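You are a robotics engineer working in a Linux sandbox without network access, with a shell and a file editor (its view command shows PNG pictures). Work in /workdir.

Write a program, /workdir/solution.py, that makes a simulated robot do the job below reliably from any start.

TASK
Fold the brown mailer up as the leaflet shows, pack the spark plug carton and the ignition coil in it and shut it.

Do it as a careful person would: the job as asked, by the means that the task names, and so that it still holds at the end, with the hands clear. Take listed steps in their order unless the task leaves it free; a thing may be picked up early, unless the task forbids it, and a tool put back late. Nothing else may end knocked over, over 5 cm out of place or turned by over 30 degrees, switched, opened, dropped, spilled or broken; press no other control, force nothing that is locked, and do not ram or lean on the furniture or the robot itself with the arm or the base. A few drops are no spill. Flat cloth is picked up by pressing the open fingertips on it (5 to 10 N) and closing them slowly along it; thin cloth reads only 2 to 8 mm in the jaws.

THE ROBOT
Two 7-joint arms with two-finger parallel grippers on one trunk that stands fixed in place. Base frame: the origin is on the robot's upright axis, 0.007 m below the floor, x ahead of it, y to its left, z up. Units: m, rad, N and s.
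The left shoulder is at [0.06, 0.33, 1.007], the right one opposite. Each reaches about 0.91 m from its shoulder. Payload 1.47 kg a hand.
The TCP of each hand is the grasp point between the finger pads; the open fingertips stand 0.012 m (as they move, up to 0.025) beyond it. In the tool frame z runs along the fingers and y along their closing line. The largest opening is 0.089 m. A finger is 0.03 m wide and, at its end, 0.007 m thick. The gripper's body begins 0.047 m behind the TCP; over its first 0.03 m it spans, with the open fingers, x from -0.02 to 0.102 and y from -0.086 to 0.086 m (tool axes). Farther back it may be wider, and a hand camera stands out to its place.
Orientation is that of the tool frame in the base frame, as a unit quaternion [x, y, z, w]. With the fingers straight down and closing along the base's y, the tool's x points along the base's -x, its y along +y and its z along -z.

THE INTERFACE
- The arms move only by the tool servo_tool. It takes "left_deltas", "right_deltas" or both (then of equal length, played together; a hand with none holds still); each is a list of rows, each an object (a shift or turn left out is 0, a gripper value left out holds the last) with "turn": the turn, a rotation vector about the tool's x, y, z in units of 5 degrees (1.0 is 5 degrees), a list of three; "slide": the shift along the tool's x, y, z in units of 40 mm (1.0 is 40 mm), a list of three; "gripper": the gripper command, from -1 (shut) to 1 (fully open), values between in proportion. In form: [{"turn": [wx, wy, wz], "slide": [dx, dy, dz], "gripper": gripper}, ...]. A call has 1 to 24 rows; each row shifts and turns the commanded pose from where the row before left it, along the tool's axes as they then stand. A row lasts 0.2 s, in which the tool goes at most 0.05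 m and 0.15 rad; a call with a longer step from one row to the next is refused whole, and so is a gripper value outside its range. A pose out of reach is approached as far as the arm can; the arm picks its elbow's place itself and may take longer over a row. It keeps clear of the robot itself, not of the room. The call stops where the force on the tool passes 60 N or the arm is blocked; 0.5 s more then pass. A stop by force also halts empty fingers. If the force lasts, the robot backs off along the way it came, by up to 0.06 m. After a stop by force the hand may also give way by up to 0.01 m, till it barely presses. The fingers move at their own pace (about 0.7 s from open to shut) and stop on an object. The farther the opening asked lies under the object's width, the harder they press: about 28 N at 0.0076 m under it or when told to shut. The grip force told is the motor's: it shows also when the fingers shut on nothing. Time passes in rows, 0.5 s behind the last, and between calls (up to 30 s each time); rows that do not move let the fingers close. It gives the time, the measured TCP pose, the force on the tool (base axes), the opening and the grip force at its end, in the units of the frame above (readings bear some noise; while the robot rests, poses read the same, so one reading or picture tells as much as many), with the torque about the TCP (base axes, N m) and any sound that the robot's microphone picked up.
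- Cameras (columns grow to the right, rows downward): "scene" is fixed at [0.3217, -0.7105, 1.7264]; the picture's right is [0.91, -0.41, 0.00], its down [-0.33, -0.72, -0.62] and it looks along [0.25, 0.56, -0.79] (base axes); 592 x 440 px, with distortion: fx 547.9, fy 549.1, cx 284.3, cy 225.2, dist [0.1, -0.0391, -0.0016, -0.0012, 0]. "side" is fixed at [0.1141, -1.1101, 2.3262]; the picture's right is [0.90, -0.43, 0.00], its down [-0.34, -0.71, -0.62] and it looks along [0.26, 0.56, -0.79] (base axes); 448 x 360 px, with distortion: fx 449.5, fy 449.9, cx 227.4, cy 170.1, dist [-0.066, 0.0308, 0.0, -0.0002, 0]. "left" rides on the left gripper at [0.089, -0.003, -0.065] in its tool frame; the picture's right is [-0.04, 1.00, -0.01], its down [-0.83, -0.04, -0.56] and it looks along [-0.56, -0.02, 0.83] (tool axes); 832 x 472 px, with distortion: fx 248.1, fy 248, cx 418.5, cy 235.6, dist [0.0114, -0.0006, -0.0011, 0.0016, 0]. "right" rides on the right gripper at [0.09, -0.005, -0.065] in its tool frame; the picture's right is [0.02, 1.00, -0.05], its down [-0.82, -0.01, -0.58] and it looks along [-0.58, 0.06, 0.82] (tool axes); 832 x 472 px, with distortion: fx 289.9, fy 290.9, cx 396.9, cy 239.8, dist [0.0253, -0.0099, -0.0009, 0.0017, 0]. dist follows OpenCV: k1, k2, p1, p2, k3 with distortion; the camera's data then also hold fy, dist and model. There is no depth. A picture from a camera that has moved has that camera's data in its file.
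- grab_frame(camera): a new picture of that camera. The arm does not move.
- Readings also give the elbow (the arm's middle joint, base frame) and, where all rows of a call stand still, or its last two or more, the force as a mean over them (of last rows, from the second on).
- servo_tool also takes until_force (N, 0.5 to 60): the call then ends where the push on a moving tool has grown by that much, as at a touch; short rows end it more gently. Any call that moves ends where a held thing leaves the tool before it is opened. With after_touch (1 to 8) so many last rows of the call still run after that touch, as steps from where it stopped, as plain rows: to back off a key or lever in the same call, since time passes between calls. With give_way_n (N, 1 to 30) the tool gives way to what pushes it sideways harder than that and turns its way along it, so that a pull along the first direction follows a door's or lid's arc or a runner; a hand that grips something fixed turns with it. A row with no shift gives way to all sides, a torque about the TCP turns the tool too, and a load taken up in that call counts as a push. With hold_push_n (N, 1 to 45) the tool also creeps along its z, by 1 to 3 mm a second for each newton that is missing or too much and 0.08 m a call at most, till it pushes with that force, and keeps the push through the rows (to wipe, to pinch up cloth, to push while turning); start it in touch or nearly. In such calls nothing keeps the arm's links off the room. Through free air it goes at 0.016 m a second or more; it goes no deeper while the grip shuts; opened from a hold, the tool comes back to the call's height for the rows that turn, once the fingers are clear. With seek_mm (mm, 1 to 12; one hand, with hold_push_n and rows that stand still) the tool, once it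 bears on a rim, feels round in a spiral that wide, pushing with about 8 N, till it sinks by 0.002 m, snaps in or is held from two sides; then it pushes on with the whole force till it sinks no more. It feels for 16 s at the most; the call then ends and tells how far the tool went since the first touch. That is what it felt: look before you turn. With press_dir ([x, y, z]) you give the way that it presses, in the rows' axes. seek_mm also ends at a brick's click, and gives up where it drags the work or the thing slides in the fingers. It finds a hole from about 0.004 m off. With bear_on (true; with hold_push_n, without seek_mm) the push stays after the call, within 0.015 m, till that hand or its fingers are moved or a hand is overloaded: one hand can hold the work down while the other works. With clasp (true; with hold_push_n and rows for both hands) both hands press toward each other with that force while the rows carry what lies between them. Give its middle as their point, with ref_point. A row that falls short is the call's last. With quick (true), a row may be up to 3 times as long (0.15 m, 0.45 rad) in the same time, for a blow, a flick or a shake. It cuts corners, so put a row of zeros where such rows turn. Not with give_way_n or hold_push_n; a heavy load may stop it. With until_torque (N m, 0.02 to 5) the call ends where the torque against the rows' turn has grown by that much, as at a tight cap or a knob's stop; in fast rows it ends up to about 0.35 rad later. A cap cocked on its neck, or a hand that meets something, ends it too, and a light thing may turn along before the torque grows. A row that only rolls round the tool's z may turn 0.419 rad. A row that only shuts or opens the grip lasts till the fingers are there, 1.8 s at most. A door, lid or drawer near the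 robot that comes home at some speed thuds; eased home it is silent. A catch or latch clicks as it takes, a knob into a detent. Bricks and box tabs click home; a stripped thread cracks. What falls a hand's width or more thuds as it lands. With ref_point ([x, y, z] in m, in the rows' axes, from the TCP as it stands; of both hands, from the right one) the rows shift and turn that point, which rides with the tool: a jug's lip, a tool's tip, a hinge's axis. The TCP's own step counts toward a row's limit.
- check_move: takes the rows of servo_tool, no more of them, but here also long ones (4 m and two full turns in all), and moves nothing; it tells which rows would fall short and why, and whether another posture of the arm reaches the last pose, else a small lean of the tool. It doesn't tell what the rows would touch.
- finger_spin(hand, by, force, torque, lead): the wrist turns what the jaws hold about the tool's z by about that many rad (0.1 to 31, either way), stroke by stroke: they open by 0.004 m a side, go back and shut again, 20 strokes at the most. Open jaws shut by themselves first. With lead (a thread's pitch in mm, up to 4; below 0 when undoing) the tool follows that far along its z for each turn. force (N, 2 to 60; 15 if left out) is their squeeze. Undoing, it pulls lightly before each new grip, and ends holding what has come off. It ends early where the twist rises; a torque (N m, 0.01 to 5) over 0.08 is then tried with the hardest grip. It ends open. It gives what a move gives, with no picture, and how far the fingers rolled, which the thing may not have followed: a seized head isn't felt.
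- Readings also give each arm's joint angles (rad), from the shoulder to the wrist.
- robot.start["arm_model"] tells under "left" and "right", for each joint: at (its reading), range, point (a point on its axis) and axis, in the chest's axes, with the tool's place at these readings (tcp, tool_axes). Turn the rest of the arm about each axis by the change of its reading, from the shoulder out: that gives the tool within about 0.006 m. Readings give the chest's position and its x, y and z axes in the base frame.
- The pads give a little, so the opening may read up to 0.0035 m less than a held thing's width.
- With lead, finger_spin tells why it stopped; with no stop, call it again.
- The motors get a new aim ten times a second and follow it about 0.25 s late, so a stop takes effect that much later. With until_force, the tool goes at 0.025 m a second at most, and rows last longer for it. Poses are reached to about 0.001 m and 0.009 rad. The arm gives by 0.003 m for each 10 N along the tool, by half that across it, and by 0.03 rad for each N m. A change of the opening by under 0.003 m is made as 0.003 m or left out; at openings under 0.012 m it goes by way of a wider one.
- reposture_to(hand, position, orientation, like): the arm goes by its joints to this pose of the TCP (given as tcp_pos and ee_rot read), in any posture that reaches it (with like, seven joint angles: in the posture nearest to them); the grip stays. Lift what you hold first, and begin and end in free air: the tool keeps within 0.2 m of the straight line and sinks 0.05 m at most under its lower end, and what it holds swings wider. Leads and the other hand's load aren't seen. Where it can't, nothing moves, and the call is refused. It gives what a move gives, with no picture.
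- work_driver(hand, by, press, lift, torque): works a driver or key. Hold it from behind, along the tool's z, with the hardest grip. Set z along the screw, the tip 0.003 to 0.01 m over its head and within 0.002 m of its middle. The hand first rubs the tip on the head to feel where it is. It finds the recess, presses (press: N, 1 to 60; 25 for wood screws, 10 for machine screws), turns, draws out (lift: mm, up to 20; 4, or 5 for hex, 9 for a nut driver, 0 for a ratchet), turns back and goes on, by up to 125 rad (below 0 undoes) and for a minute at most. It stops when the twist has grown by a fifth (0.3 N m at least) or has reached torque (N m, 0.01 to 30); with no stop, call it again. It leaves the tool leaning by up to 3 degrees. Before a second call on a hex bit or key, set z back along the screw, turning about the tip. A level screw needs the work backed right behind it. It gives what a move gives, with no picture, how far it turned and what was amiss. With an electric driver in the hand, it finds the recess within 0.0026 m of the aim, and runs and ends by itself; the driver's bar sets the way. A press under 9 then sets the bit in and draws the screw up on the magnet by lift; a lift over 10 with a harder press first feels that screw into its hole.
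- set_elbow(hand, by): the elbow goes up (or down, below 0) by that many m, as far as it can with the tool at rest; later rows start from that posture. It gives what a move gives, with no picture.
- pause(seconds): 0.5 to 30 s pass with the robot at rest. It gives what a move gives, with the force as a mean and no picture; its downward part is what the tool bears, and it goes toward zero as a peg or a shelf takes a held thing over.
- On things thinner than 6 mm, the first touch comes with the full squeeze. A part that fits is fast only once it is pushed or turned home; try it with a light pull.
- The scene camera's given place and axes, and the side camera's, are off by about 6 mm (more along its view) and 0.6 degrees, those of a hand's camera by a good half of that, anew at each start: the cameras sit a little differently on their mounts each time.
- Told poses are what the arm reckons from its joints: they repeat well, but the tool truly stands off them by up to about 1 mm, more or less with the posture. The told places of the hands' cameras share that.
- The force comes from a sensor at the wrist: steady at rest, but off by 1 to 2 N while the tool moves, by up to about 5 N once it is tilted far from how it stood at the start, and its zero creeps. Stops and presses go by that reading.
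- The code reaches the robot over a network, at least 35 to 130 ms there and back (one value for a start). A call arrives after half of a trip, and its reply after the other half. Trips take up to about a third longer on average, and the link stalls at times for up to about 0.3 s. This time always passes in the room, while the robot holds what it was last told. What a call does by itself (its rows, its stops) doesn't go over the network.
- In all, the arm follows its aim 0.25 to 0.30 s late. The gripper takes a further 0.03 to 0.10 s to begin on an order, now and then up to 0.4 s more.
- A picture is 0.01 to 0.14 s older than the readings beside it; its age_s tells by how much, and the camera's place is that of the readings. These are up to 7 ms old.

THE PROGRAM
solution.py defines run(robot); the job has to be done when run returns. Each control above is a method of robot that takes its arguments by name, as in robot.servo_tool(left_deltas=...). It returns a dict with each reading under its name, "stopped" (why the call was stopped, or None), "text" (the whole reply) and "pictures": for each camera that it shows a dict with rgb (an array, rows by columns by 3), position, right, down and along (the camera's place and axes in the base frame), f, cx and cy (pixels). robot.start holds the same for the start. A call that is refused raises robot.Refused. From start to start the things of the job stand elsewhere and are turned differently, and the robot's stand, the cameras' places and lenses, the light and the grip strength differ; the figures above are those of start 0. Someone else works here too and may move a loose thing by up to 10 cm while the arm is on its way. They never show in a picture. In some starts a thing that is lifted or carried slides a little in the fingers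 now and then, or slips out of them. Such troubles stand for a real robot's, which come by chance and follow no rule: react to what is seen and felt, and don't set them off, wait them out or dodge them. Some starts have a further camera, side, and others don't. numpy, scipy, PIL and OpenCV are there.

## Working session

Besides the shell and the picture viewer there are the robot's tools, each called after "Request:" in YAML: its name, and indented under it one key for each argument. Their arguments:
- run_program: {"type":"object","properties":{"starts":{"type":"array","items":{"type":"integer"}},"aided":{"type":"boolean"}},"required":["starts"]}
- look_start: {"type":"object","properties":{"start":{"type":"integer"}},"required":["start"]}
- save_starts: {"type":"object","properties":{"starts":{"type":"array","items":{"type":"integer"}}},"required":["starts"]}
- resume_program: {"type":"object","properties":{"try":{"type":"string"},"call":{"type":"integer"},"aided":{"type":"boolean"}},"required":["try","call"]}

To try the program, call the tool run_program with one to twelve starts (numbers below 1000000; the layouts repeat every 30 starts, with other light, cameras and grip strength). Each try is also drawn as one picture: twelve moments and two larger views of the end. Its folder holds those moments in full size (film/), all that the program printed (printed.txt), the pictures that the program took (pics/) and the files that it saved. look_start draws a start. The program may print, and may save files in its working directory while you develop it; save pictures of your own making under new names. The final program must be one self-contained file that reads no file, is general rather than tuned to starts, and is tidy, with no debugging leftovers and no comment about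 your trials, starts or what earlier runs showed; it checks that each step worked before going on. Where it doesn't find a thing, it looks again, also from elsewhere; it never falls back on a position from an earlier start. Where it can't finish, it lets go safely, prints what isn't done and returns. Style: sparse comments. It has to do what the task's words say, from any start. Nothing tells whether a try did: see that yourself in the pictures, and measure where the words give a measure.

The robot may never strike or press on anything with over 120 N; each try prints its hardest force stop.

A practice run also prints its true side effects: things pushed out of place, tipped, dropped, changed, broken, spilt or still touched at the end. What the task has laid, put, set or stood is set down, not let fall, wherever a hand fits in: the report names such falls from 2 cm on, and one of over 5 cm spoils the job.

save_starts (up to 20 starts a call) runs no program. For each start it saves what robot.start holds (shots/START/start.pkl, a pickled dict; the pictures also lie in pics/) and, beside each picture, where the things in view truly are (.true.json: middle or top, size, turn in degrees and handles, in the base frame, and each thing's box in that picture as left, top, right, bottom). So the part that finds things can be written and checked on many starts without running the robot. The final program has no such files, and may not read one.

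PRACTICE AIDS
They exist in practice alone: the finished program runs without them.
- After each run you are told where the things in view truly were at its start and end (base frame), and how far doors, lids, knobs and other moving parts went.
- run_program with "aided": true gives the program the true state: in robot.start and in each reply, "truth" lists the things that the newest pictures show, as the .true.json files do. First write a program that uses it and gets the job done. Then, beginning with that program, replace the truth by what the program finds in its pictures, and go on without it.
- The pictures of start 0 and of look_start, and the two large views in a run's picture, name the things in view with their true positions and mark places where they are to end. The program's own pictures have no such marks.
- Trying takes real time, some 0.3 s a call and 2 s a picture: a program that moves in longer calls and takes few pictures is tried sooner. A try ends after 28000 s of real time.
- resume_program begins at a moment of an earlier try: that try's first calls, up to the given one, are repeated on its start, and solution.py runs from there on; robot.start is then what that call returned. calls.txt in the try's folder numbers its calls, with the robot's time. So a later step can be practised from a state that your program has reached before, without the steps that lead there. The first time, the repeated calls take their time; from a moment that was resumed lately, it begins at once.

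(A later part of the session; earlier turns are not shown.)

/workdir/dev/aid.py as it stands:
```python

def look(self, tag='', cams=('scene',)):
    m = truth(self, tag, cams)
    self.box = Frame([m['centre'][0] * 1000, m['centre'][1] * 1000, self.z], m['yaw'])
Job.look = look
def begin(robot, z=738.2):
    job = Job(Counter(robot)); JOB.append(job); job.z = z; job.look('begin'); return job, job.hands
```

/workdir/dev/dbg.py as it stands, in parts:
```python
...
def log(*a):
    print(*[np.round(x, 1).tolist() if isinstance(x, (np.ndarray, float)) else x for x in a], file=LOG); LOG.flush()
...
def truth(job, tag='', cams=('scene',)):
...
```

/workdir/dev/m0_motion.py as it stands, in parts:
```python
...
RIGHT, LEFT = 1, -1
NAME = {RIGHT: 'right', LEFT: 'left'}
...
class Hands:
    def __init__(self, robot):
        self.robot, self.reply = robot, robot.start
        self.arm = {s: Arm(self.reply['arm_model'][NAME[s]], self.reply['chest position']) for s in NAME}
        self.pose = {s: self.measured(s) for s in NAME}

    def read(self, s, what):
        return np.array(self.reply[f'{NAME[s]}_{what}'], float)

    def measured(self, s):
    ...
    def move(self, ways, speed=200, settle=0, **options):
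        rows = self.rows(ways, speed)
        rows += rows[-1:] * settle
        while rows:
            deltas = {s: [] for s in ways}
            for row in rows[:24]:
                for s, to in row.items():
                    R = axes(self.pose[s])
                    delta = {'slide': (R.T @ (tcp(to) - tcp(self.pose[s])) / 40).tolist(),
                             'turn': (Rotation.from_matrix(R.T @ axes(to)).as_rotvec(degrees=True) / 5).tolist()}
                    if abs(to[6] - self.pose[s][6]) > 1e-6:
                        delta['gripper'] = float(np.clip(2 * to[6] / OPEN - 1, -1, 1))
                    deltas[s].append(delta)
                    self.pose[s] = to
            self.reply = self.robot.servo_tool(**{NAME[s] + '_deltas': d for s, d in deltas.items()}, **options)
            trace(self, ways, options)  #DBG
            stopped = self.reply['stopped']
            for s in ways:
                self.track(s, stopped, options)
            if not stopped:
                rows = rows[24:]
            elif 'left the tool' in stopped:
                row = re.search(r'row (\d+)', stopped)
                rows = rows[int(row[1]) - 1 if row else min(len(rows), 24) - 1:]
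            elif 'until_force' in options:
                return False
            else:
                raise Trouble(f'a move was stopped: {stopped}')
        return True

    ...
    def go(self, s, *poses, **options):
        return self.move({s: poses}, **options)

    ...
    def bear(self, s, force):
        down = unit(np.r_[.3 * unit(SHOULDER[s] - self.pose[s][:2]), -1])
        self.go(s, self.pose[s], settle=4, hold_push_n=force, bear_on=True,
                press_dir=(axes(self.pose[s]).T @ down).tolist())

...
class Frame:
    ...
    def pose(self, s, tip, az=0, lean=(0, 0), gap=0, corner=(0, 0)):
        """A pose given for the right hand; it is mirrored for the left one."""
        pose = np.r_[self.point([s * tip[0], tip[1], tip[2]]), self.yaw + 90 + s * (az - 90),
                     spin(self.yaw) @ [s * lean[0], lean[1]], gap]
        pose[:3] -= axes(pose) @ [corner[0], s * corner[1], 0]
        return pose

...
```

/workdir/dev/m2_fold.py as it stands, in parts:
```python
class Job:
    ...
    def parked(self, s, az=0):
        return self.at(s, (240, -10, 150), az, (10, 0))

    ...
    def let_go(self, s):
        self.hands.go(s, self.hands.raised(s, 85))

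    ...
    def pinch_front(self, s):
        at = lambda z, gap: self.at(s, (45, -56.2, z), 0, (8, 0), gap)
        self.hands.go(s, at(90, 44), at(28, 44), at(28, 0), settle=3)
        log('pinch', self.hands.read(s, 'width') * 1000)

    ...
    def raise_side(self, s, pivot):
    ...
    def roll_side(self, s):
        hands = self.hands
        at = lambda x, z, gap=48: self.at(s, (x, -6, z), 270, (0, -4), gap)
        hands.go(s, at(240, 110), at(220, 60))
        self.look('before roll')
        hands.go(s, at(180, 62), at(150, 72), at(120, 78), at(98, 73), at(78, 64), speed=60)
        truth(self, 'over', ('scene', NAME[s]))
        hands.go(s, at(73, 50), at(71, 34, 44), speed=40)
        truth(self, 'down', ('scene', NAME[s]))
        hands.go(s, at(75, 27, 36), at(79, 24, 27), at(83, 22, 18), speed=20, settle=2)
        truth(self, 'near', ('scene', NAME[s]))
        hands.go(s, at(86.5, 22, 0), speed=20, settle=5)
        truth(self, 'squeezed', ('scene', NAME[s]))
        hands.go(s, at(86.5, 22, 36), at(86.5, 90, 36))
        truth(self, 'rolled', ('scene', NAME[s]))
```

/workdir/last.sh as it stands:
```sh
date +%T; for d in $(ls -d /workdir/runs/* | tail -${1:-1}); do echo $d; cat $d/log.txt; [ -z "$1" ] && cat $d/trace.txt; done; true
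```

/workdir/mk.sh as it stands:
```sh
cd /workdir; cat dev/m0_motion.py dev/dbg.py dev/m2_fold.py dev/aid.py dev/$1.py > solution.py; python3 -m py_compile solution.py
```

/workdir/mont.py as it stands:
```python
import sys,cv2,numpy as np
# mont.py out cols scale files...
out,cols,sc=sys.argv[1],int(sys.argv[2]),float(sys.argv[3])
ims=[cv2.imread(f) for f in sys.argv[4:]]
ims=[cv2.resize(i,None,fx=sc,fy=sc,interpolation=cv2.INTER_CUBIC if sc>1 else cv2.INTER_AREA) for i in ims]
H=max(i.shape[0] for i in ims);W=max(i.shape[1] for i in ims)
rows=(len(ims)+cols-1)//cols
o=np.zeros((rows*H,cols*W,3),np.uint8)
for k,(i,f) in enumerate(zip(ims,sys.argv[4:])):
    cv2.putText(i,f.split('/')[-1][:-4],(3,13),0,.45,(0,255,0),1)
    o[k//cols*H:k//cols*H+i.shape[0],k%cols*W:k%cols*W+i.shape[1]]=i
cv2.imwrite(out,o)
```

View /workdir/pics/a.png

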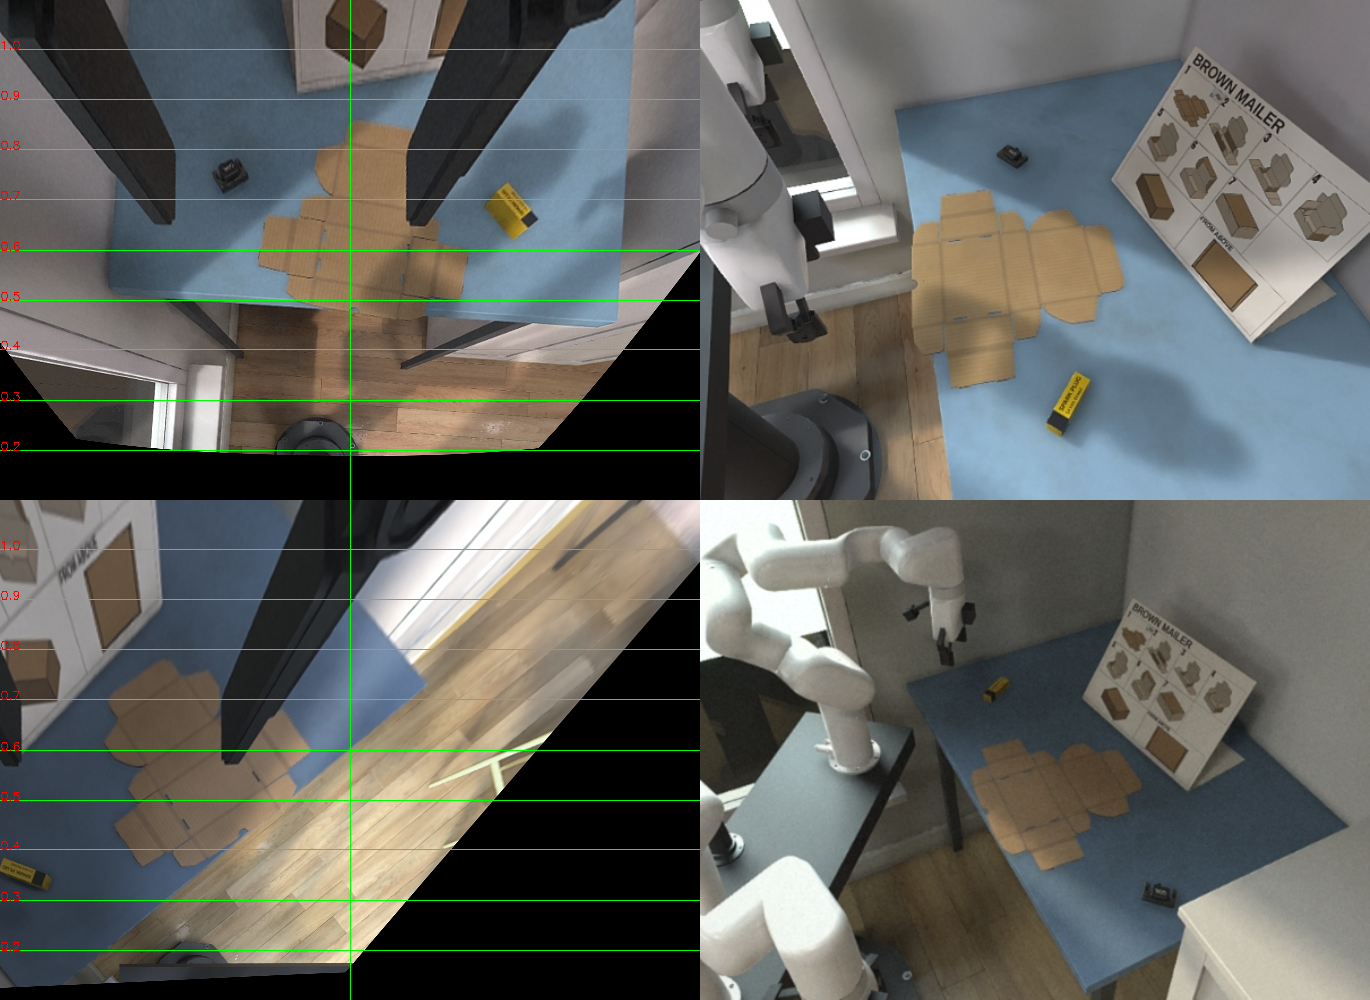

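```bash
cd /workdir/runs/021_start7/pics; python3 /workdir/mont.py /workdir/pics/a.png 2 1 156_left.png 159_left.png 162_left.png 165_left.png 168_left.png 167_scene.png; tail -14 ../calls.txt
```

```text
127 236.3 s grab_frame
128 236.4 s grab_frame
129 238.1 s servo_tool
130 238.2 s grab_frame
131 238.3 s grab_frame
132 240.7 s servo_tool
133 240.8 s grab_frame
134 240.9 s grab_frame
135 242.8 s servo_tool
136 242.8 s grab_frame
137 242.9 s grab_frame
138 244.8 s servo_tool
139 244.9 s grab_frame
140 245.0 s grab_frame
```

View /workdir/pics/a.png

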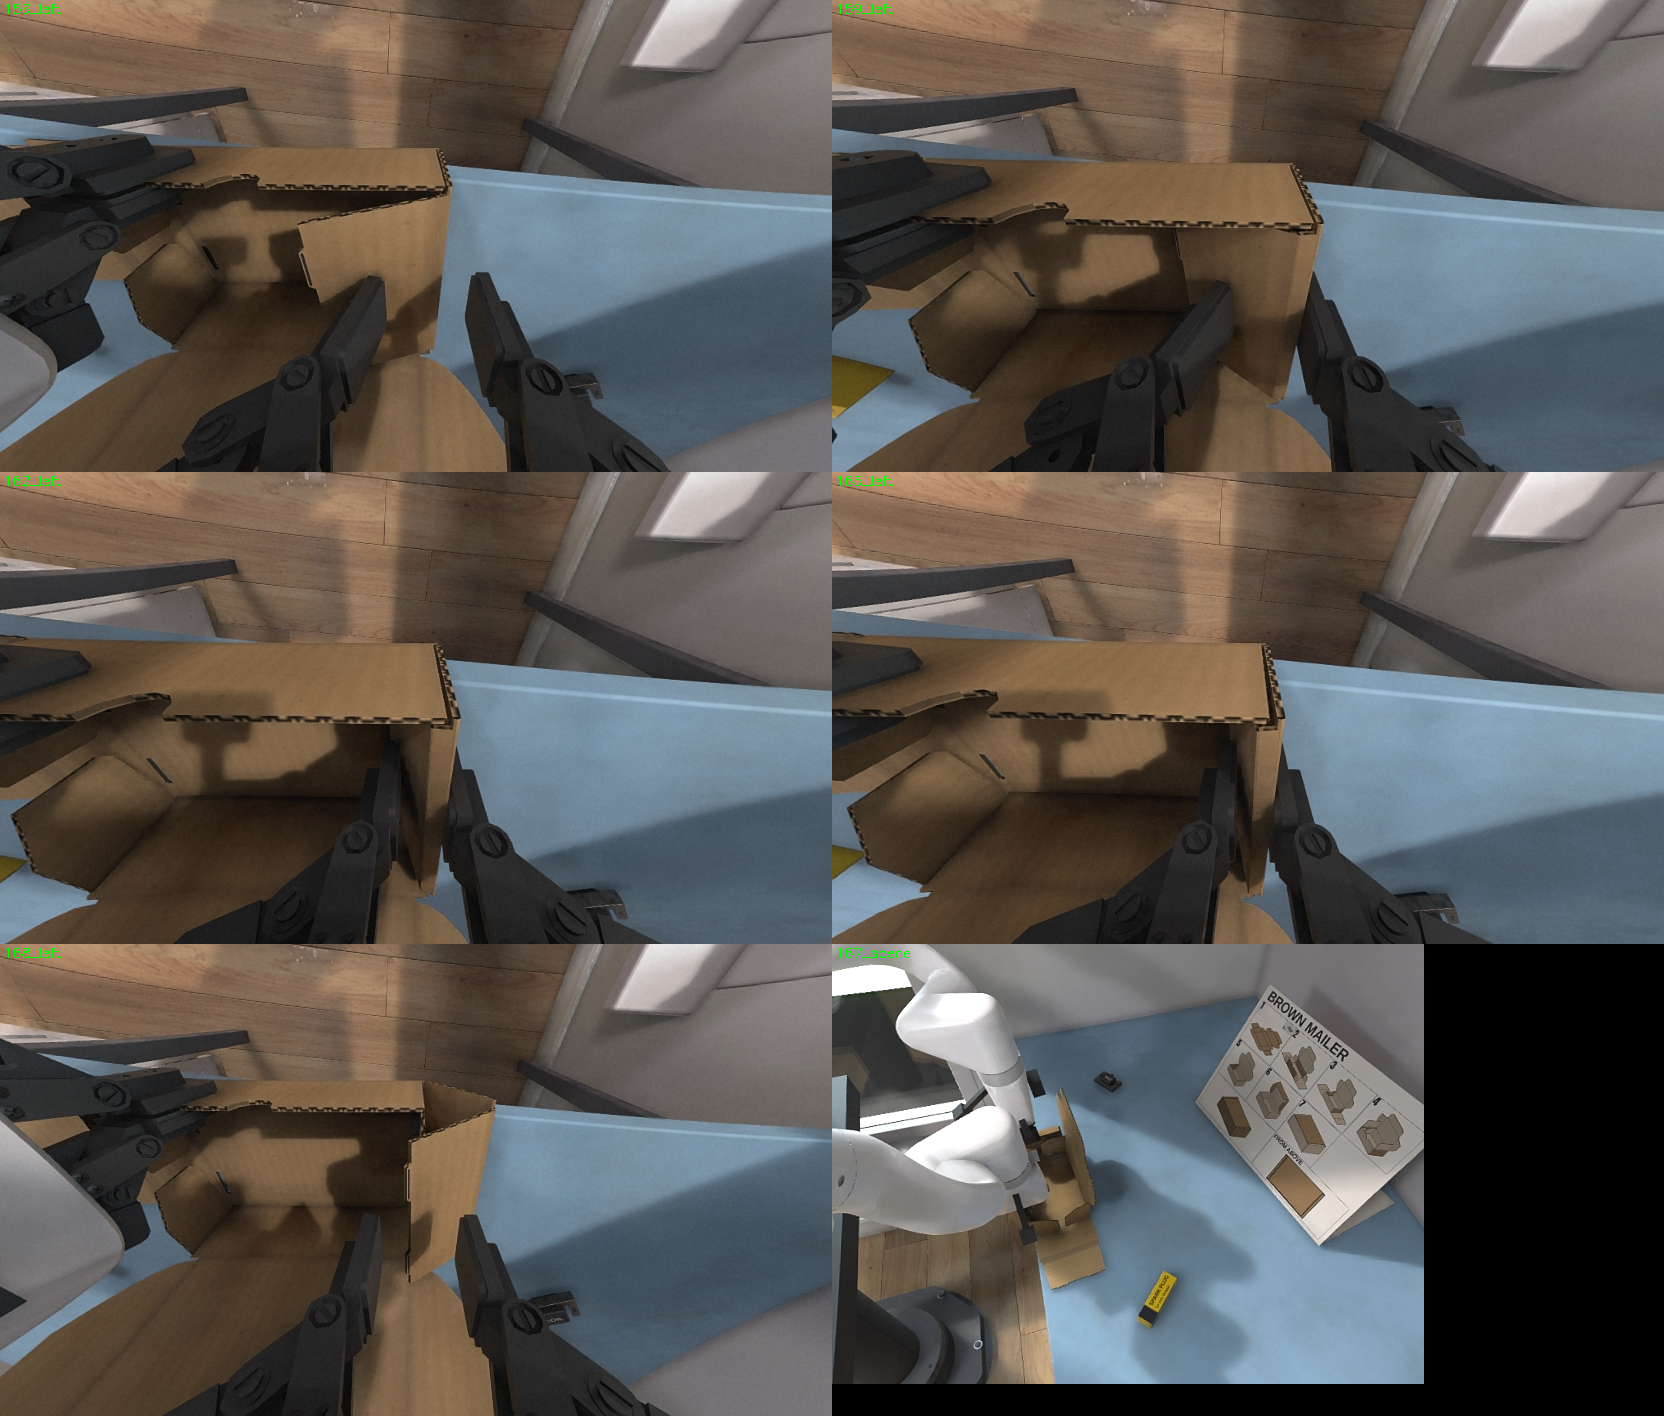

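```bash
cd /workdir
cat > dev/x_click.py <<'E'
def run(robot):
    job, h = begin(robot); s = LEFT
    h.pose[s][3] = -178; h.pose[s][3] = h.measured(s)[3]; h.pose[s][6] = 0; h.pose[RIGHT][6] = 0
    at = lambda x, z, gap=48: job.at(s, (x, -6, z), 270, (0, -4), gap)
    def step(tag, *p):
        h.go(s, *p, speed=20, settle=4); truth(job, tag + ' w %.1f' % h.measured(s)[6], ('left',))
        return h.measured(s)[6] < 9.5
    step('lift', at(86.5, 25, 0)) or step('again', at(85, 23, 19), at(86.5, 24, 0)) or step('lift2', at(86.5, 28, 0)) or step('deep', at(83, 23, 22), at(82, 14, 24), at(86.5, 16, 0)) or step('lift3', at(86.5, 20, 0)) or step('out', at(92, 18, 0))
    h.go(s, at(86.5, 22, 30), settle=3); truth(job, 'open', ('left',))
E
sh mk.sh x_click
```

```text
(no output)
```

Request:
resume_program:
  try: "021_start7"
  call: 135
  aided: true

```text
start 7: the program ran to its end; ended at 248 s after 7 calls; force stops 0; side effects: rt box front is still touched; picture: runs/022_start7/film.png
truly, at the start (base frame, m): brown mailer middle [0.593, -0.028, 0.739], turned -100.0 degrees; spark plug carton middle [0.674, -0.309, 0.752], turned 40.0 degrees; brown mailer inside top [0.597, -0.029, 0.741], turned -100.0 degrees; ignition coil middle [0.748, 0.234, 0.75], turned 121.0 degrees; brown mailer left front ear middle [0.531, 0.095, 0.739], turned to -0.0 degrees (shut 90.0, open 0.0); brown mailer right front ear middle [0.494, -0.124, 0.739], turned to -0.0 degrees (shut 90.0, open 0.0); brown mailer front wall middle [0.511, -0.014, 0.739], turned to -0.0 degrees (shut 90.0, open 0.0); brown mailer right inner wall middle [0.564, -0.202, 0.739], turned to 0.0 degrees (shut 90.0, open 0.0); brown mailer right wall top middle [0.569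, -0.173, 0.739], turned to 0.0 degrees (shut 90.0, open 0.0); brown mailer right outer wall middle [0.574, -0.144, 0.739], turned to -0.0 degrees (shut 90.0, open 0.0); brown mailer left outer wall middle [0.613, 0.087, 0.739], turned to -0.0 degrees (shut 90.0, open 0.0); brown mailer left wall top middle [0.618, 0.117, 0.739], turned to 0.0 degrees (shut 90.0, open 0.0); brown mailer left inner wall middle [0.623, 0.146, 0.739], turned to 0.0 degrees (shut 90.0, open 0.0); brown mailer right back ear middle [0.656, -0.152, 0.739], turned to 0.0 degrees (shut 90.0, open 0.0)
truly, at the end (base frame, m): brown mailer middle [0.547, -0.021, 0.74], turned -88.0 degrees; spark plug carton middle [0.674, -0.309, 0.752], turned 40.0 degrees; brown mailer inside top [0.551, -0.021, 0.741], turned -88.0 degrees; ignition coil middle [0.748, 0.234, 0.75], turned 121.0 degrees; brown mailer left wall top middle [0.544, 0.065, 0.795], turned to 71.1 degrees (shut 90.0, open 0.0); brown mailer left inner wall middle [0.544, 0.062, 0.769], turned to 107.6 degrees (shut 90.0, open 0.0); brown mailer left outer wall middle [0.544, 0.068, 0.767], turned to 89.7 degrees (shut 90.0, open 0.0); brown mailer left front ear middle [0.513, 0.064, 0.765], turned to 89.5 degrees (shut 90.0, open 0.0); brown mailer left back ear middle [0.578, 0.067, 0.768], turned to 89.5 degrees (shut 90.0, open 0.0); brown mailer front wall middle [0.491, -0.023, 0.766], turned to 90.4 degrees (shut 90.0, open 0.0); brown mailer right front ear middle [0.518, -0.113, 0.765], turned to 81.7 degrees (shut 90.0, open 0.0); brown mailer left lid wing middle [0.607, 0.081, 0.851], turned to 0.1 degrees (shut 90.0, open 0.0); brown mailer right outer wall middle [0.551, -0.138, 0.74], turned to 0.6 degrees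 (shut 90.0, open 0.0); brown mailer right back ear middle [0.584, -0.111, 0.768], turned to 80.4 degrees (shut 90.0, open 0.0); brown mailer back wall middle [0.606, -0.019, 0.767], turned to 85.0 degrees (shut 90.0, open 0.0); brown mailer right wall top middle [0.552, -0.168, 0.74], turned to 1.2 degrees (shut 90.0, open 0.0)
truly, parts that move: brown mailer left front ear turns from 90 (shut) to 0 (open) degrees: -0 at the start, -12.7 to 141.6 on the way, 89.5 at the end; brown mailer right front ear turns from 90 (shut) to 0 (open) degrees: -0 at the start, -0 to 81.8 on the way, 81.7 at the end; brown mailer front wall turns from 90 (shut) to 0 (open) degrees: -0 at the start, -0 to 90.4 on the way, 90.4 at the end; brown mailer right inner wall turns from 90 (shut) to 0 (open) degrees: 0 at the start, 0 to 1.2 on the way, 1.2 at the end; brown mailer right wall top turns from 90 (shut) to 0 (open) degrees: 0 at the start, -0.2 to 1.5 on the way, 1.2 at the end; brown mailer right outer wall turns from 90 (shut) to 0 (open) degrees: -0 at the start, -0 to 3.8 on the way, 0.6 at the end; brown mailer left outer wall turns from 90 (shut) to 0 (open) degrees: -0 at the start, -0 to 90.5 on the way, 89.7 at the end; brown mailer left wall top turns from 90 (shut) to 0 (open) degrees: 0 at the start, -0.2 to 94.8 on the way, 71.1 at the end
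```

```bash
cd /workdir && sh last.sh
```

```text
06:41:33
/workdir/runs/022_start7
begin call 1 t 242.8 [0.547, -0.022, 0.739] -88.0 0 bw=85 fw=90 lbe=89 lfe=90 liw=87 low=89 lwt=82 rbe=80 rfe=82 row=1 rwt=1
lift w 14.5 call 3 t 244.5 [0.546, -0.021, 0.739] -88.0 0 bw=85 fw=90 lbe=89 lfe=90 liw=88 low=89 lwt=81 rbe=80 rfe=82 row=1 rwt=1
again w 8.0 call 5 t 246.4 [0.547, -0.021, 0.739] -88.0 0 bw=85 fw=90 lbe=90 lfe=90 liw=109 low=90 lwt=71 rbe=80 rfe=82 row=1 rwt=1
open call 7 t 248.1 [0.547, -0.021, 0.74] -88.0 0 bw=85 fw=90 lbe=90 lfe=90 liw=108 low=90 lwt=71 rbe=80 rfe=82 row=1 rwt=1
244.5 l tip -86.3 -5.9 23.8 | err 0.2 0.1 -1.2 0 -0 0 | F 2.7 0.6 2.6 | w 14.5 | q 0.4 0.5 0.1 2.0 -0.1 0.6 -2.5 | el 0.25 
246.4 l tip -88.1 -6.2 22.0 | err -1.6 -0.2 -2.0 0 0 -1 | F 0.4 0.7 0.0 | w 8.0 | q 0.4 0.5 0.1 2.0 -0.2 0.6 -2.5 | el 0.25 
248.1 l tip -85.9 -5.6 23.4 | err 0.6 0.4 1.4 0 -0 0 | F 0.2 -0.0 0.2 | w 29.6 | q 0.4 0.5 0.1 2.0 -0.1 0.6 -2.5 | el 0.25 
```

```bash
cd /workdir
python3 - <<'E'
p='dev/m2_fold.py';t=open(p).read()
a=t.index("        hands.go(s, at(180, 62)")
t=t[:a]+'''        hands.go(s, at(180, 62), at(150, 72), at(120, 78), at(98, 73), at(78, 64), at(73, 50), at(71, 34, 44), speed=60)
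        for _ in range(5):
            hands.go(s, at(76, 22, 34), at(79, 16, 27), at(82, 21, 21), at(84.5, 25, 15), at(86.5, 27, 0), speed=25, settle=4)
            truth(self, 'squeezed %.1f' % hands.measured(s)[6], (NAME[s],))
            if hands.measured(s)[6] < 10:
                break
        hands.go(s, at(86.5, 27, 30), at(86.5, 70, 30), at(86.5, 66, 0))
        hands.go(s, at(86.5, 50, 0), speed=15, until_force=6)
        hands.bear(s, 20)
        truth(self, 'seated', (NAME[s],))
        self.let_go(s)
        truth(self, 'rolled', ('scene', NAME[s]))
'''
open(p,'w').write(t)
E
cat > dev/x_click.py <<'E'
def run(robot):
    job, h = begin(robot); s = LEFT
    h.pose[s][3] = -178; h.pose[s][3] = h.measured(s)[3]; h.pose[RIGHT][6] = 0
    at = lambda x, z, gap=48: job.at(s, (x, -6, z), 270, (0, -4), gap)
    h.go(s, at(86.5, 70, 30), at(86.5, 66, 0))
    h.go(s, at(86.5, 50, 0), speed=15, until_force=6); truth(job, 'touch', ('left',))
    h.bear(s, 20); truth(job, 'seated', ('left',)); log(h.reply['text'])
    job.let_go(s); truth(job, 'off', ('left',))
    h.go(s, job.parked(s, 270)); h.go(s, job.parked(s))
    h.go(-s, job.at(-s, (45, -56, 28), 0, (8, 0), 40), job.at(-s, (45, -56, 90), 0, (8, 0), 40), job.parked(-s))
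    job.look('free', ('left', 'right'))
    s = RIGHT
    h.go(s, job.parked(s, 180))
    job.pinch_front(-s); job.look('pinched')
    job.raise_side(s, 90)
    job.roll_side(s)
    h.go(s, job.parked(s, 270)); h.go(s, job.parked(s))
    h.go(-s, job.at(-s, (45, -56, 28), 0, (8, 0), 40), job.at(-s, (45, -56, 90), 0, (8, 0), 40), job.parked(-s))
    job.look('free', ('left', 'right', 'scene'))
E
sh mk.sh x_click
```

```text
(no output)
```

Request:
resume_program:
  try: "022_start7"
  call: 141
  aided: true

```text
start 7: the program ran to its end; ended at 322 s after 48 calls; force stops 0; side effects: none; picture: runs/023_start7/film.png
truly, at the start (base frame, m): brown mailer middle [0.593, -0.028, 0.739], turned -100.0 degrees; spark plug carton middle [0.674, -0.309, 0.752], turned 40.0 degrees; brown mailer inside top [0.597, -0.029, 0.741], turned -100.0 degrees; ignition coil middle [0.748, 0.234, 0.75], turned 121.0 degrees; brown mailer left front ear middle [0.531, 0.095, 0.739], turned to -0.0 degrees (shut 90.0, open 0.0); brown mailer right front ear middle [0.494, -0.124, 0.739], turned to -0.0 degrees (shut 90.0, open 0.0); brown mailer front wall middle [0.511, -0.014, 0.739], turned to -0.0 degrees (shut 90.0, open 0.0); brown mailer right inner wall middle [0.564, -0.202, 0.739], turned to 0.0 degrees (shut 90.0, open 0.0); brown mailer right wall top middle [0.569, -0.173, 0.739], turned to 0.0 degrees (shut 90.0, open 0.0); brown mailer right outer wall middle [0.574, -0.144, 0.739], turned to -0.0 degrees (shut 90.0, open 0.0); brown mailer left outer wall middle [0.613, 0.087, 0.739], turned to -0.0 degrees (shut 90.0, open 0.0); brown mailer left wall top middle [0.618, 0.117, 0.739], turned to 0.0 degrees (shut 90.0, open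 0.0); brown mailer left inner wall middle [0.623, 0.146, 0.739], turned to 0.0 degrees (shut 90.0, open 0.0); brown mailer right back ear middle [0.656, -0.152, 0.739], turned to 0.0 degrees (shut 90.0, open 0.0)
truly, at the end (base frame, m): brown mailer middle [0.548, -0.02, 0.739], turned -88.0 degrees; spark plug carton middle [0.674, -0.309, 0.752], turned 40.0 degrees; ignition coil middle [0.748, 0.234, 0.75], turned 121.0 degrees; brown mailer left lid wing middle [0.604, 0.082, 0.85], turned to 0.1 degrees (shut 90.0, open 0.0); brown mailer right lid wing middle [0.612, -0.118, 0.85], turned to 0.0 degrees (shut 90.0, open 0.0); brown mailer left wall top middle [0.543, 0.105, 0.783], turned to 48.5 degrees (shut 90.0, open 0.0); brown mailer left inner wall middle [0.544, 0.079, 0.795], turned to 62.6 degrees (shut 90.0, open 0.0); brown mailer right wall top middle [0.552, -0.107, 0.794], turned to 86.5 degrees (shut 90.0, open 0.0); brown mailer left outer wall middle [0.544, 0.087, 0.76], turned to 48.6 degrees (shut 90.0, open 0.0); brown mailer right outer wall middle [0.552, -0.11, 0.767], turned to 89.5 degrees (shut 90.0, open 0.0); brown mailer left front ear middle [0.513, 0.066, 0.765], turned to 87.4 degrees (shut 90.0, open 0.0); brown mailer left back ear middle [0.578, 0.07, 0.766], turned to 84.6 degrees (shut 90.0, open 0.0); brown mailer right inner wall middle [0.552, -0.104, 0.768], turned to 92.8 degrees (shut 90.0, open 0.0); brown mailer tuck flap middle [0.609, -0.018, 0.928], turned to 0.7 degrees (shut 90.0, open 0.0); brown mailer lid middle [0.608, -0.018, 0.849], turned to 1.6 degrees (shut 90.0, open 0.0); brown mailer front wall middle [0.492, -0.023, 0.766], turned to 90.6 degrees (shut 90.0, open 0.0)
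truly, parts that move: brown mailer left front ear turns from 90 (shut) to 0 (open) degrees: -0 at the start, -0 to 89.8 on the way, 87.4 at the end; brown mailer right front ear turns from 90 (shut) to 0 (open) degrees: -0 at the start, -0 to 90 on the way, 89.5 at the end; brown mailer front wall turns from 90 (shut) to 0 (open) degrees: -0 at the start, -0 to 91.5 on the way, 90.6 at the end; brown mailer right inner wall turns from 90 (shut) to 0 (open) degrees: 0 at the start, 0 to 108 on the way, 92.8 at the end; brown mailer right wall top turns from 90 (shut) to 0 (open) degrees: 0 at the start, 0 to 87.3 on the way, 86.5 at the end; brown mailer right outer wall turns from 90 (shut) to 0 (open) degrees: -0 at the start, -0 to 90.5 on the way, 89.5 at the end; brown mailer left outer wall turns from 90 (shut) to 0 (open) degrees: -0 at the start, -0 to 90.3 on the way, 48.6 at the end; brown mailer left wall top turns from 90 (shut) to 0 (open) degrees: 0 at the start, 0 to 82 on the way, 48.5 at the end
```

```bash
cd /workdir && sh last.sh
```

```text
06:47:37
/workdir/runs/023_start7
begin call 1 t 248.1 [0.547, -0.021, 0.74] -88.0 0 bw=85 fw=90 lbe=90 lfe=90 liw=108 low=90 lwt=71 rbe=80 rfe=82 row=1 rwt=1
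touch call 4 t 251.4 [0.547, -0.022, 0.739] -88.0 0 bw=85 fw=90 l=2 lbe=90 lfe=90 liw=107 low=90 lwt=71 rbe=80 rfe=82 row=1
seated call 6 t 253.1 [0.547, -0.022, 0.739] -88.0 0 bw=85 fw=90 l=2 lbe=90 lfe=90 liw=107 low=90 lwt=72 rbe=80 rfe=82 row=1
clock: 253.1
left_tcp_pos: [0.5365, 0.0644, 0.8206]
left_ee_rot: [-0.017, 0.999, -0.002, 0.038]
left_wrist_force: [-3.1, 2.0, 22.1]
left_mean force: [-2.45, 1.16, 15.93]
left_still pressing with: 20
left_wrist_torque: [0.05, 0.29, -0.04]
left_width: 0.0
left_grip_force: 22.2
left_joint angles: [0.387, 0.401, 0.14, 1.984, -0.14, 0.696, -2.491]
left_elbow: [0.2069, 0.262, 1.256]
right_tcp_pos: [0.4925, -0.0719, 0.7912]
right_ee_rot: [0.717, -0.694, -0.051, -0.049]
right_wrist_force: [0.5, -1.3, -1.0]
right_mean force: [0.49, -1.14, -0.48]
right_wrist_torque: [0.12, 0.0, 0.02]
right_width: 0.0024
right_grip_force: 24.4
right_joint angles: [0.026, 0.391, 0.478, 2.169, -0.093, 0.564, 2.082]
right_elbow: [0.2139, -0.3022, 1.26]
left joints allow a turn about the tool's z of: [1.047, -6.283]
chest position: [-0.0005, -0.0002, 1.007]
chest axes: [[1.0, 0.0, 0.0004], [0.0, 1.0, 0.0], [-0.0004, 0.0, 1.0]]
off call 8 t 254.5 [0.547, -0.021, 0.74] -88.0 0 bw=85 fw=90 l=2 liw=107 low=90 lwt=71 rbe=80 rfe=82 row=1 rwt=1 tf=1
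free call 14 t 267.5 [0.547, -0.022, 0.739] -88.0 0 lbe=83 lfe=85 liw=63 low=51 lwt=48 rbe=80 rfe=82 riw=1 row=1 rwt=1
pinch 2.4
pinched call 18 t 278.6 [0.548, -0.021, 0.739] -88.0 0 bw=84 fw=90 l=2 lbe=82 lfe=87 liw=63 low=50 lwt=48 rbe=80 rfe=82
tipped call 21 t 281.3 [0.549, -0.019, 0.754] -88.0 10 bw=84 fw=90 l=2 lbe=82 lfe=87 liw=63 low=50 lwt=48 rfe=82 riw=1 rwt=1
side up call 26 t 286.5 [0.549, -0.02, 0.74] -88.0 0 fw=90 lbe=81 lfe=87 liw=63 low=50 lwt=48 rbe=90 rfe=90 riw=8 row=90 rwt=9
side rest call 29 t 288.7 [0.549, -0.02, 0.74] -88.0 0 bw=83 fw=90 l=2 lbe=81 lfe=87 liw=63 low=50 lwt=48 rfe=86 riw=1 rwt=1
before roll call 31 t 292.8 [0.549, -0.021, 0.74] -88.0 0 bw=83 fw=90 l=2 lbe=81 lfe=87 liw=63 low=50 lwt=48 rfe=86 riw=1 row=44 rwt=1
squeezed 8.0 call 34 t 300.5 [0.55, -0.023, 0.744] -88.0 2 fw=91 lbe=82 lfe=88 liw=63 low=49 lwt=48 rbe=90 rfe=90 riw=108 row=90 rwt=72
  ! 305.9 ['heard: click, click']
seated call 38 t 305.9 [0.548, -0.02, 0.739] -88.0 0 fw=90 lbe=84 lfe=87 liw=63 low=49 lwt=48 rbe=90 rfe=90 riw=93 row=90 rwt=87
rolled call 41 t 307.4 [0.548, -0.02, 0.739] -88.0 0 fw=90 l=2 lbe=84 lfe=87 liw=63 low=49 lwt=48 riw=93 row=90 rwt=86 tf=1
free call 48 t 321.3 [0.548, -0.02, 0.739] -88.0 0 bw=87 fw=91 l=2 lbe=85 lfe=87 liw=63 low=49 lwt=48 rfe=90 riw=93 row=90 rwt=86 tf=1
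249.7 l tip -86.2 -5.6 65.8 | err 0.3 0.4 -0.2 -0 -0 0 | F 0.2 -0.3 0.0 | w 0.0 | q 0.4 0.4 0.1 2.0 -0.1 0.7 -2.5 | el 0.26 
251.4 l tip -86.1 -5.6 58.9 | err 0.4 0.4 8.9 -0 -0 0 | F -0.1 -0.9 1.4 | w 0.0 | q 0.4 0.4 0.1 2.0 -0.1 0.7 -2.5 | el 0.26 STOP
253.1 l tip -85.6 -5.7 58.1 | err 0.5 -0.0 -0.8 0 -0 0 | F -2.1 -3.0 22.1 | w 0.0 | q 0.4 0.4 0.1 2.0 -0.1 0.7 -2.5 | el 0.26 
254.5 l tip -88.5 -10.1 128.1 | err -3.3 -4.8 -8.4 0 0 -0 | F 0.2 -0.5 -0.1 | w 0.0 | q 0.4 0.3 0.2 1.9 -0.1 0.9 -2.5 | el 0.28 
256.1 l tip -239.5 -9.2 151.4 | err 0.5 0.8 1.4 -0 -1 -0 | F 0.4 -0.2 0.2 | w 0.0 | q 0.1 0.1 0.1 2.1 0.2 0.9 -3.1 | el 0.32 
261.5 l tip -240.1 -8.8 151.2 | err -0.1 1.2 1.2 0 -1 -1 | F 0.3 -0.3 -0.1 | w 0.0 | q 0.2 0.1 -0.0 2.1 0.2 0.9 -0.0 | el 0.32 
264.7 l tip -239.7 -8.8 152.0 | err 0.3 1.2 2.0 0 -1 -1 | F 0.1 -0.2 0.3 | w 0.0 | q 0.2 0.1 -0.0 2.1 0.2 0.9 1.6 | el 0.32 
267.5 r tip 240.6 -10.1 150.3 | err 0.6 -0.1 0.3 0 -0 0 | F 0.4 -0.0 -0.2 | w 0.0 | q -0.3 0.1 0.4 2.1 0.2 1.0 1.5 | el -0.34 
273.2 r tip 239.2 -9.2 149.6 | err -0.8 0.8 -0.4 0 -0 -0 | F 0.6 0.2 -0.3 | w 0.0 | q -0.5 0.1 0.6 2.1 0.1 0.9 -1.5 | el -0.35 
274.3 r tip 239.8 -9.5 149.5 | err -0.2 0.5 -0.5 0 0 -0 | F 0.5 0.2 -0.1 | w 0.0 | q -0.5 0.1 0.6 2.1 0.1 0.9 -1.6 | el -0.35 
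278.6 l tip -45.6 -56.1 28.3 | err -0.6 0.1 0.3 0 0 -0 | F -0.1 -0.1 1.6 | w 2.4 | q 0.5 0.4 0.1 2.1 0.1 0.6 2.1 | el 0.25 
281.3 l tip -50.7 -56.1 35.4 | err -0.3 0.1 0.2 -0 -0 -0 | F 0.3 -0.4 1.1 | w 2.4 | q 0.3 0.4 0.2 2.2 0.4 0.5 1.8 | el 0.27 
281.3 r tip 233.7 -14.9 16.4 | err -1.0 0.1 -0.2 0 0 -0 | F 1.0 0.3 -0.3 | w 0.0 | q -0.8 0.7 0.6 2.0 0.6 0.9 -2.3 | el -0.46 
282.3 r tip 197.7 -15.0 16.5 | err -0.4 0.0 0.4 0 0 0 | F 0.9 0.2 -0.3 | w 0.0 | q -0.7 0.7 0.6 2.1 0.7 0.8 -2.3 | el -0.45 
283.5 l tip -45.0 -56.3 28.0 | err -0.0 -0.1 -0.0 0 -0 -0 | F -0.1 -0.9 3.0 | w 2.4 | q 0.5 0.4 0.1 2.1 0.1 0.6 2.1 | el 0.25 
286.5 r tip 88.8 -14.7 96.6 | err -0.5 0.3 0.5 0 -0 -0 | F 1.6 -0.2 -0.3 | w 0.0 | q -0.3 0.3 0.6 2.1 0.4 0.7 -1.6 | el -0.34 
288.7 r tip 233.5 -16.2 68.9 | err -1.1 -1.2 0.4 0 0 0 | F 0.6 0.4 -0.4 | w 0.0 | q -0.8 0.5 0.6 2.1 0.7 1.0 -2.3 | el -0.44 
292.8 r tip 219.0 -5.7 60.5 | err -1.0 0.3 0.5 0 -0 0 | F 0.3 0.4 -0.2 | w 48.5 | q -0.5 0.3 0.7 2.2 -0.3 0.7 -2.7 | el -0.36 
297.1 r tip 68.9 -6.0 36.5 | err -2.1 0.0 2.5 0 -0 -0 | F 1.0 -0.0 3.2 | w 45.6 | q -0.1 0.5 0.6 2.0 -0.5 0.7 -2.4 | el -0.32 
300.5 r tip 88.2 -6.2 22.6 | err 1.7 -0.2 -4.4 -0 0 0 | F -0.4 -0.5 -1.8 | w 8.0 | q -0.1 0.5 0.6 2.0 -0.5 0.7 -2.4 | el -0.33 
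302.5 r tip 86.3 -6.4 68.1 | err -0.2 -0.4 2.1 -0 -0 -1 | F 0.5 -0.0 -0.2 | w 0.0 | q -0.2 0.4 0.7 2.0 -0.4 0.7 -2.4 | el -0.33 
304.3 r tip 85.8 -5.3 59.1 | err -0.7 0.7 9.1 0 -0 -1 | F 0.6 0.2 -0.3 | w 0.0 | q -0.2 0.5 0.7 2.0 -0.4 0.7 -2.4 | el -0.33 STOP
305.9 r tip 84.8 -6.1 57.6 | err -1.0 -0.8 -1.5 0 -0 -0 | F 1.9 -2.0 22.2 | w 0.0 | q -0.2 0.5 0.7 2.0 -0.4 0.7 -2.4 | el -0.33 
307.4 r tip 87.4 -9.5 129.1 | err 2.9 -3.7 -6.9 0 1 0 | F 0.5 0.2 -0.2 | w 0.0 | q -0.3 0.3 0.7 2.0 -0.3 0.9 -2.5 | el -0.33 
309.2 r tip 241.1 -10.0 150.1 | err 1.1 -0.0 0.1 0 -0 0 | F 1.0 -0.2 -0.3 | w 0.0 | q -0.9 0.2 1.0 2.1 -0.0 0.9 -3.1 | el -0.38 
314.6 r tip 239.8 -9.4 150.4 | err -0.2 0.6 0.4 0 -0 0 | F 0.5 0.1 -0.4 | w 0.0 | q -0.5 0.2 0.6 2.1 0.1 0.9 -0.1 | el -0.35 
317.8 r tip 240.6 -9.8 150.0 | err 0.6 0.2 -0.0 -0 -0 0 | F 0.7 0.2 -0.4 | w 0.0 | q -0.4 0.1 0.4 2.1 0.1 0.9 1.5 | el -0.34 
321.3 l tip -240.3 -9.9 149.5 | err -0.3 0.1 -0.5 0 0 1 | F 0.4 -0.5 -0.1 | w 0.0 | q 0.2 0.1 -0.0 2.1 0.2 0.9 1.6 | el 0.32 
```

```bash
cd /workdir
python3 - <<'E'
p='dev/m2_fold.py';t=open(p).read()
a=t.index("        for _ in range(5):")
t=t[:a]+'''        self.lock_side(s)

    def lock_side(self, s):
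        hands = self.hands
        at = lambda x, z, gap=48: self.at(s, (x, -6, z), 270, (0, -4), gap)
        hands.clicks = 0
        hands.go(s, at(76, 22, 34), speed=40)
        for _ in range(5):
            hands.go(s, at(79, 16, 27), at(82, 21, 21), at(84.5, 25, 15), at(86.5, 26, 0), speed=25, settle=3)
            truth(self, 'squeezed %.1f' % hands.measured(s)[6], (NAME[s],))
            if hands.measured(s)[6] < 10:
                hands.go(s, at(86.5, 8, 0), speed=15, until_force=35)
                truth(self, 'pushed', (NAME[s],))
            if hands.clicks >= 2:
                break
        hands.go(s, at(86.5, 22, 24), at(86.5, 90, 30))
        truth(self, 'rolled', ('scene', NAME[s]))
'''
open(p,'w').write(t)
p='dev/m0_motion.py';t=open(p).read()
t=t.replace("            stopped = self.reply['stopped']\n","            stopped = self.reply['stopped']\n            self.clicks += sum(line.count('click') for line in self.reply['text'].split('\\n') if line.startswith('heard'))\n")
t=t.replace("        self.robot, self.reply = robot, robot.start\n","        self.robot, self.reply, self.clicks = robot, robot.start, 0\n")
open(p,'w').write(t)
E
cat > dev/x_click.py <<'E'
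def run(robot):
    job, h = begin(robot); s = LEFT
    h.pose[s][3] = -178; h.pose[s][3] = h.measured(s)[3]; h.pose[RIGHT][6] = 0
    def off(s):
        h.go(s, job.at(s, (200, -10, 130), 260), job.parked(s, 180))
        h.go(-s, job.at(-s, (45, -56, 28), 0, (8, 0), 40), job.at(-s, (45, -56, 90), 0, (8, 0), 40), job.parked(-s))
    job.lock_side(s); off(s)
    s = RIGHT
    h.move({s: [job.parked(s, 180)], -s: [job.parked(-s)]})
    job.look('free', ('left',))
    job.pinch_front(-s); job.look('pinched')
    job.raise_side(s, 90)
    job.roll_side(s); off(s)
    h.go(s, job.parked(s))
    job.look('free', ('left', 'right', 'scene'))
E
sh mk.sh x_click
```

```text
(no output)
```

Request:
resume_program:
  try: "021_start7"
  call: 129
  aided: true

```text
start 7: the program ran to its end; ended at 344 s after 77 calls; force stops 0; side effects: none; picture: runs/024_start7/film.png
truly, at the start (base frame, m): brown mailer middle [0.593, -0.028, 0.739], turned -100.0 degrees; spark plug carton middle [0.674, -0.309, 0.752], turned 40.0 degrees; brown mailer inside top [0.597, -0.029, 0.741], turned -100.0 degrees; ignition coil middle [0.748, 0.234, 0.75], turned 121.0 degrees; brown mailer left front ear middle [0.531, 0.095, 0.739], turned to -0.0 degrees (shut 90.0, open 0.0); brown mailer right front ear middle [0.494, -0.124, 0.739], turned to -0.0 degrees (shut 90.0, open 0.0); brown mailer front wall middle [0.511, -0.014, 0.739], turned to -0.0 degrees (shut 90.0, open 0.0); brown mailer right inner wall middle [0.564, -0.202, 0.739], turned to 0.0 degrees (shut 90.0, open 0.0); brown mailer right wall top middle [0.569, -0.173, 0.739], turned to 0.0 degrees (shut 90.0, open 0.0); brown mailer right outer wall middle [0.574, -0.144, 0.739],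 turned to -0.0 degrees (shut 90.0, open 0.0); brown mailer left outer wall middle [0.613, 0.087, 0.739], turned to -0.0 degrees (shut 90.0, open 0.0); brown mailer left wall top middle [0.618, 0.117, 0.739], turned to 0.0 degrees (shut 90.0, open 0.0); brown mailer left inner wall middle [0.623, 0.146, 0.739], turned to 0.0 degrees (shut 90.0, open 0.0); brown mailer right back ear middle [0.656, -0.152, 0.739], turned to 0.0 degrees (shut 90.0, open 0.0)
truly, at the end (base frame, m): brown mailer middle [0.549, -0.021, 0.739], turned -88.0 degrees; spark plug carton middle [0.674, -0.309, 0.752], turned 40.0 degrees; ignition coil middle [0.748, 0.234, 0.75], turned 121.0 degrees; brown mailer left lid wing middle [0.614, 0.081, 0.85], turned to 0.1 degrees (shut 90.0, open 0.0); brown mailer right wall top middle [0.553, -0.145, 0.785], turned to 39.8 degrees (shut 90.0, open 0.0); brown mailer right lid wing middle [0.621, -0.118, 0.85], turned to 0.0 degrees (shut 90.0, open 0.0); brown mailer left wall top middle [0.545, 0.104, 0.783], turned to 46.9 degrees (shut 90.0, open 0.0); brown mailer right inner wall middle [0.552, -0.119, 0.797], turned to 69.0 degrees (shut 90.0, open 0.0); brown mailer left inner wall middle [0.546, 0.079, 0.795], turned to 64.7 degrees (shut 90.0, open 0.0); brown mailer right outer wall middle [0.553, -0.128, 0.761], turned to 51.0 degrees (shut 90.0, open 0.0); brown mailer left outer wall middle [0.545, 0.087, 0.76], turned to 48.6 degrees (shut 90.0, open 0.0); brown mailer right front ear middle [0.519, -0.111, 0.766], turned to 85.1 degrees (shut 90.0, open 0.0); brown mailer left front ear middle [0.513, 0.067, 0.766], turned to 84.8 degrees (shut 90.0, open 0.0); brown mailer left back ear middle [0.581, 0.071, 0.768], turned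 to 80.7 degrees (shut 90.0, open 0.0); brown mailer right back ear middle [0.587, -0.11, 0.768], turned to 81.4 degrees (shut 90.0, open 0.0); brown mailer tuck flap middle [0.625, -0.018, 0.927], turned to 0.7 degrees (shut 90.0, open 0.0)
truly, parts that move: brown mailer left front ear turns from 90 (shut) to 0 (open) degrees: -0 at the start, -12.7 to 141.6 on the way, 84.8 at the end; brown mailer right front ear turns from 90 (shut) to 0 (open) degrees: -0 at the start, -0 to 90 on the way, 85.1 at the end; brown mailer front wall turns from 90 (shut) to 0 (open) degrees: -0 at the start, -0 to 91.6 on the way, 89.6 at the end; brown mailer right inner wall turns from 90 (shut) to 0 (open) degrees: 0 at the start, 0 to 116.6 on the way, 69 at the end; brown mailer right wall top turns from 90 (shut) to 0 (open) degrees: 0 at the start, -0.2 to 75.3 on the way, 39.8 at the end; brown mailer right outer wall turns from 90 (shut) to 0 (open) degrees: -0 at the start, -0 to 90.4 on the way, 51 at the end; brown mailer left outer wall turns from 90 (shut) to 0 (open) degrees: -0 at the start, -0 to 90.5 on the way, 48.6 at the end; brown mailer left wall top turns from 90 (shut) to 0 (open) degrees: 0 at the start, -0.2 to 90 on the way, 46.9 at the end
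```

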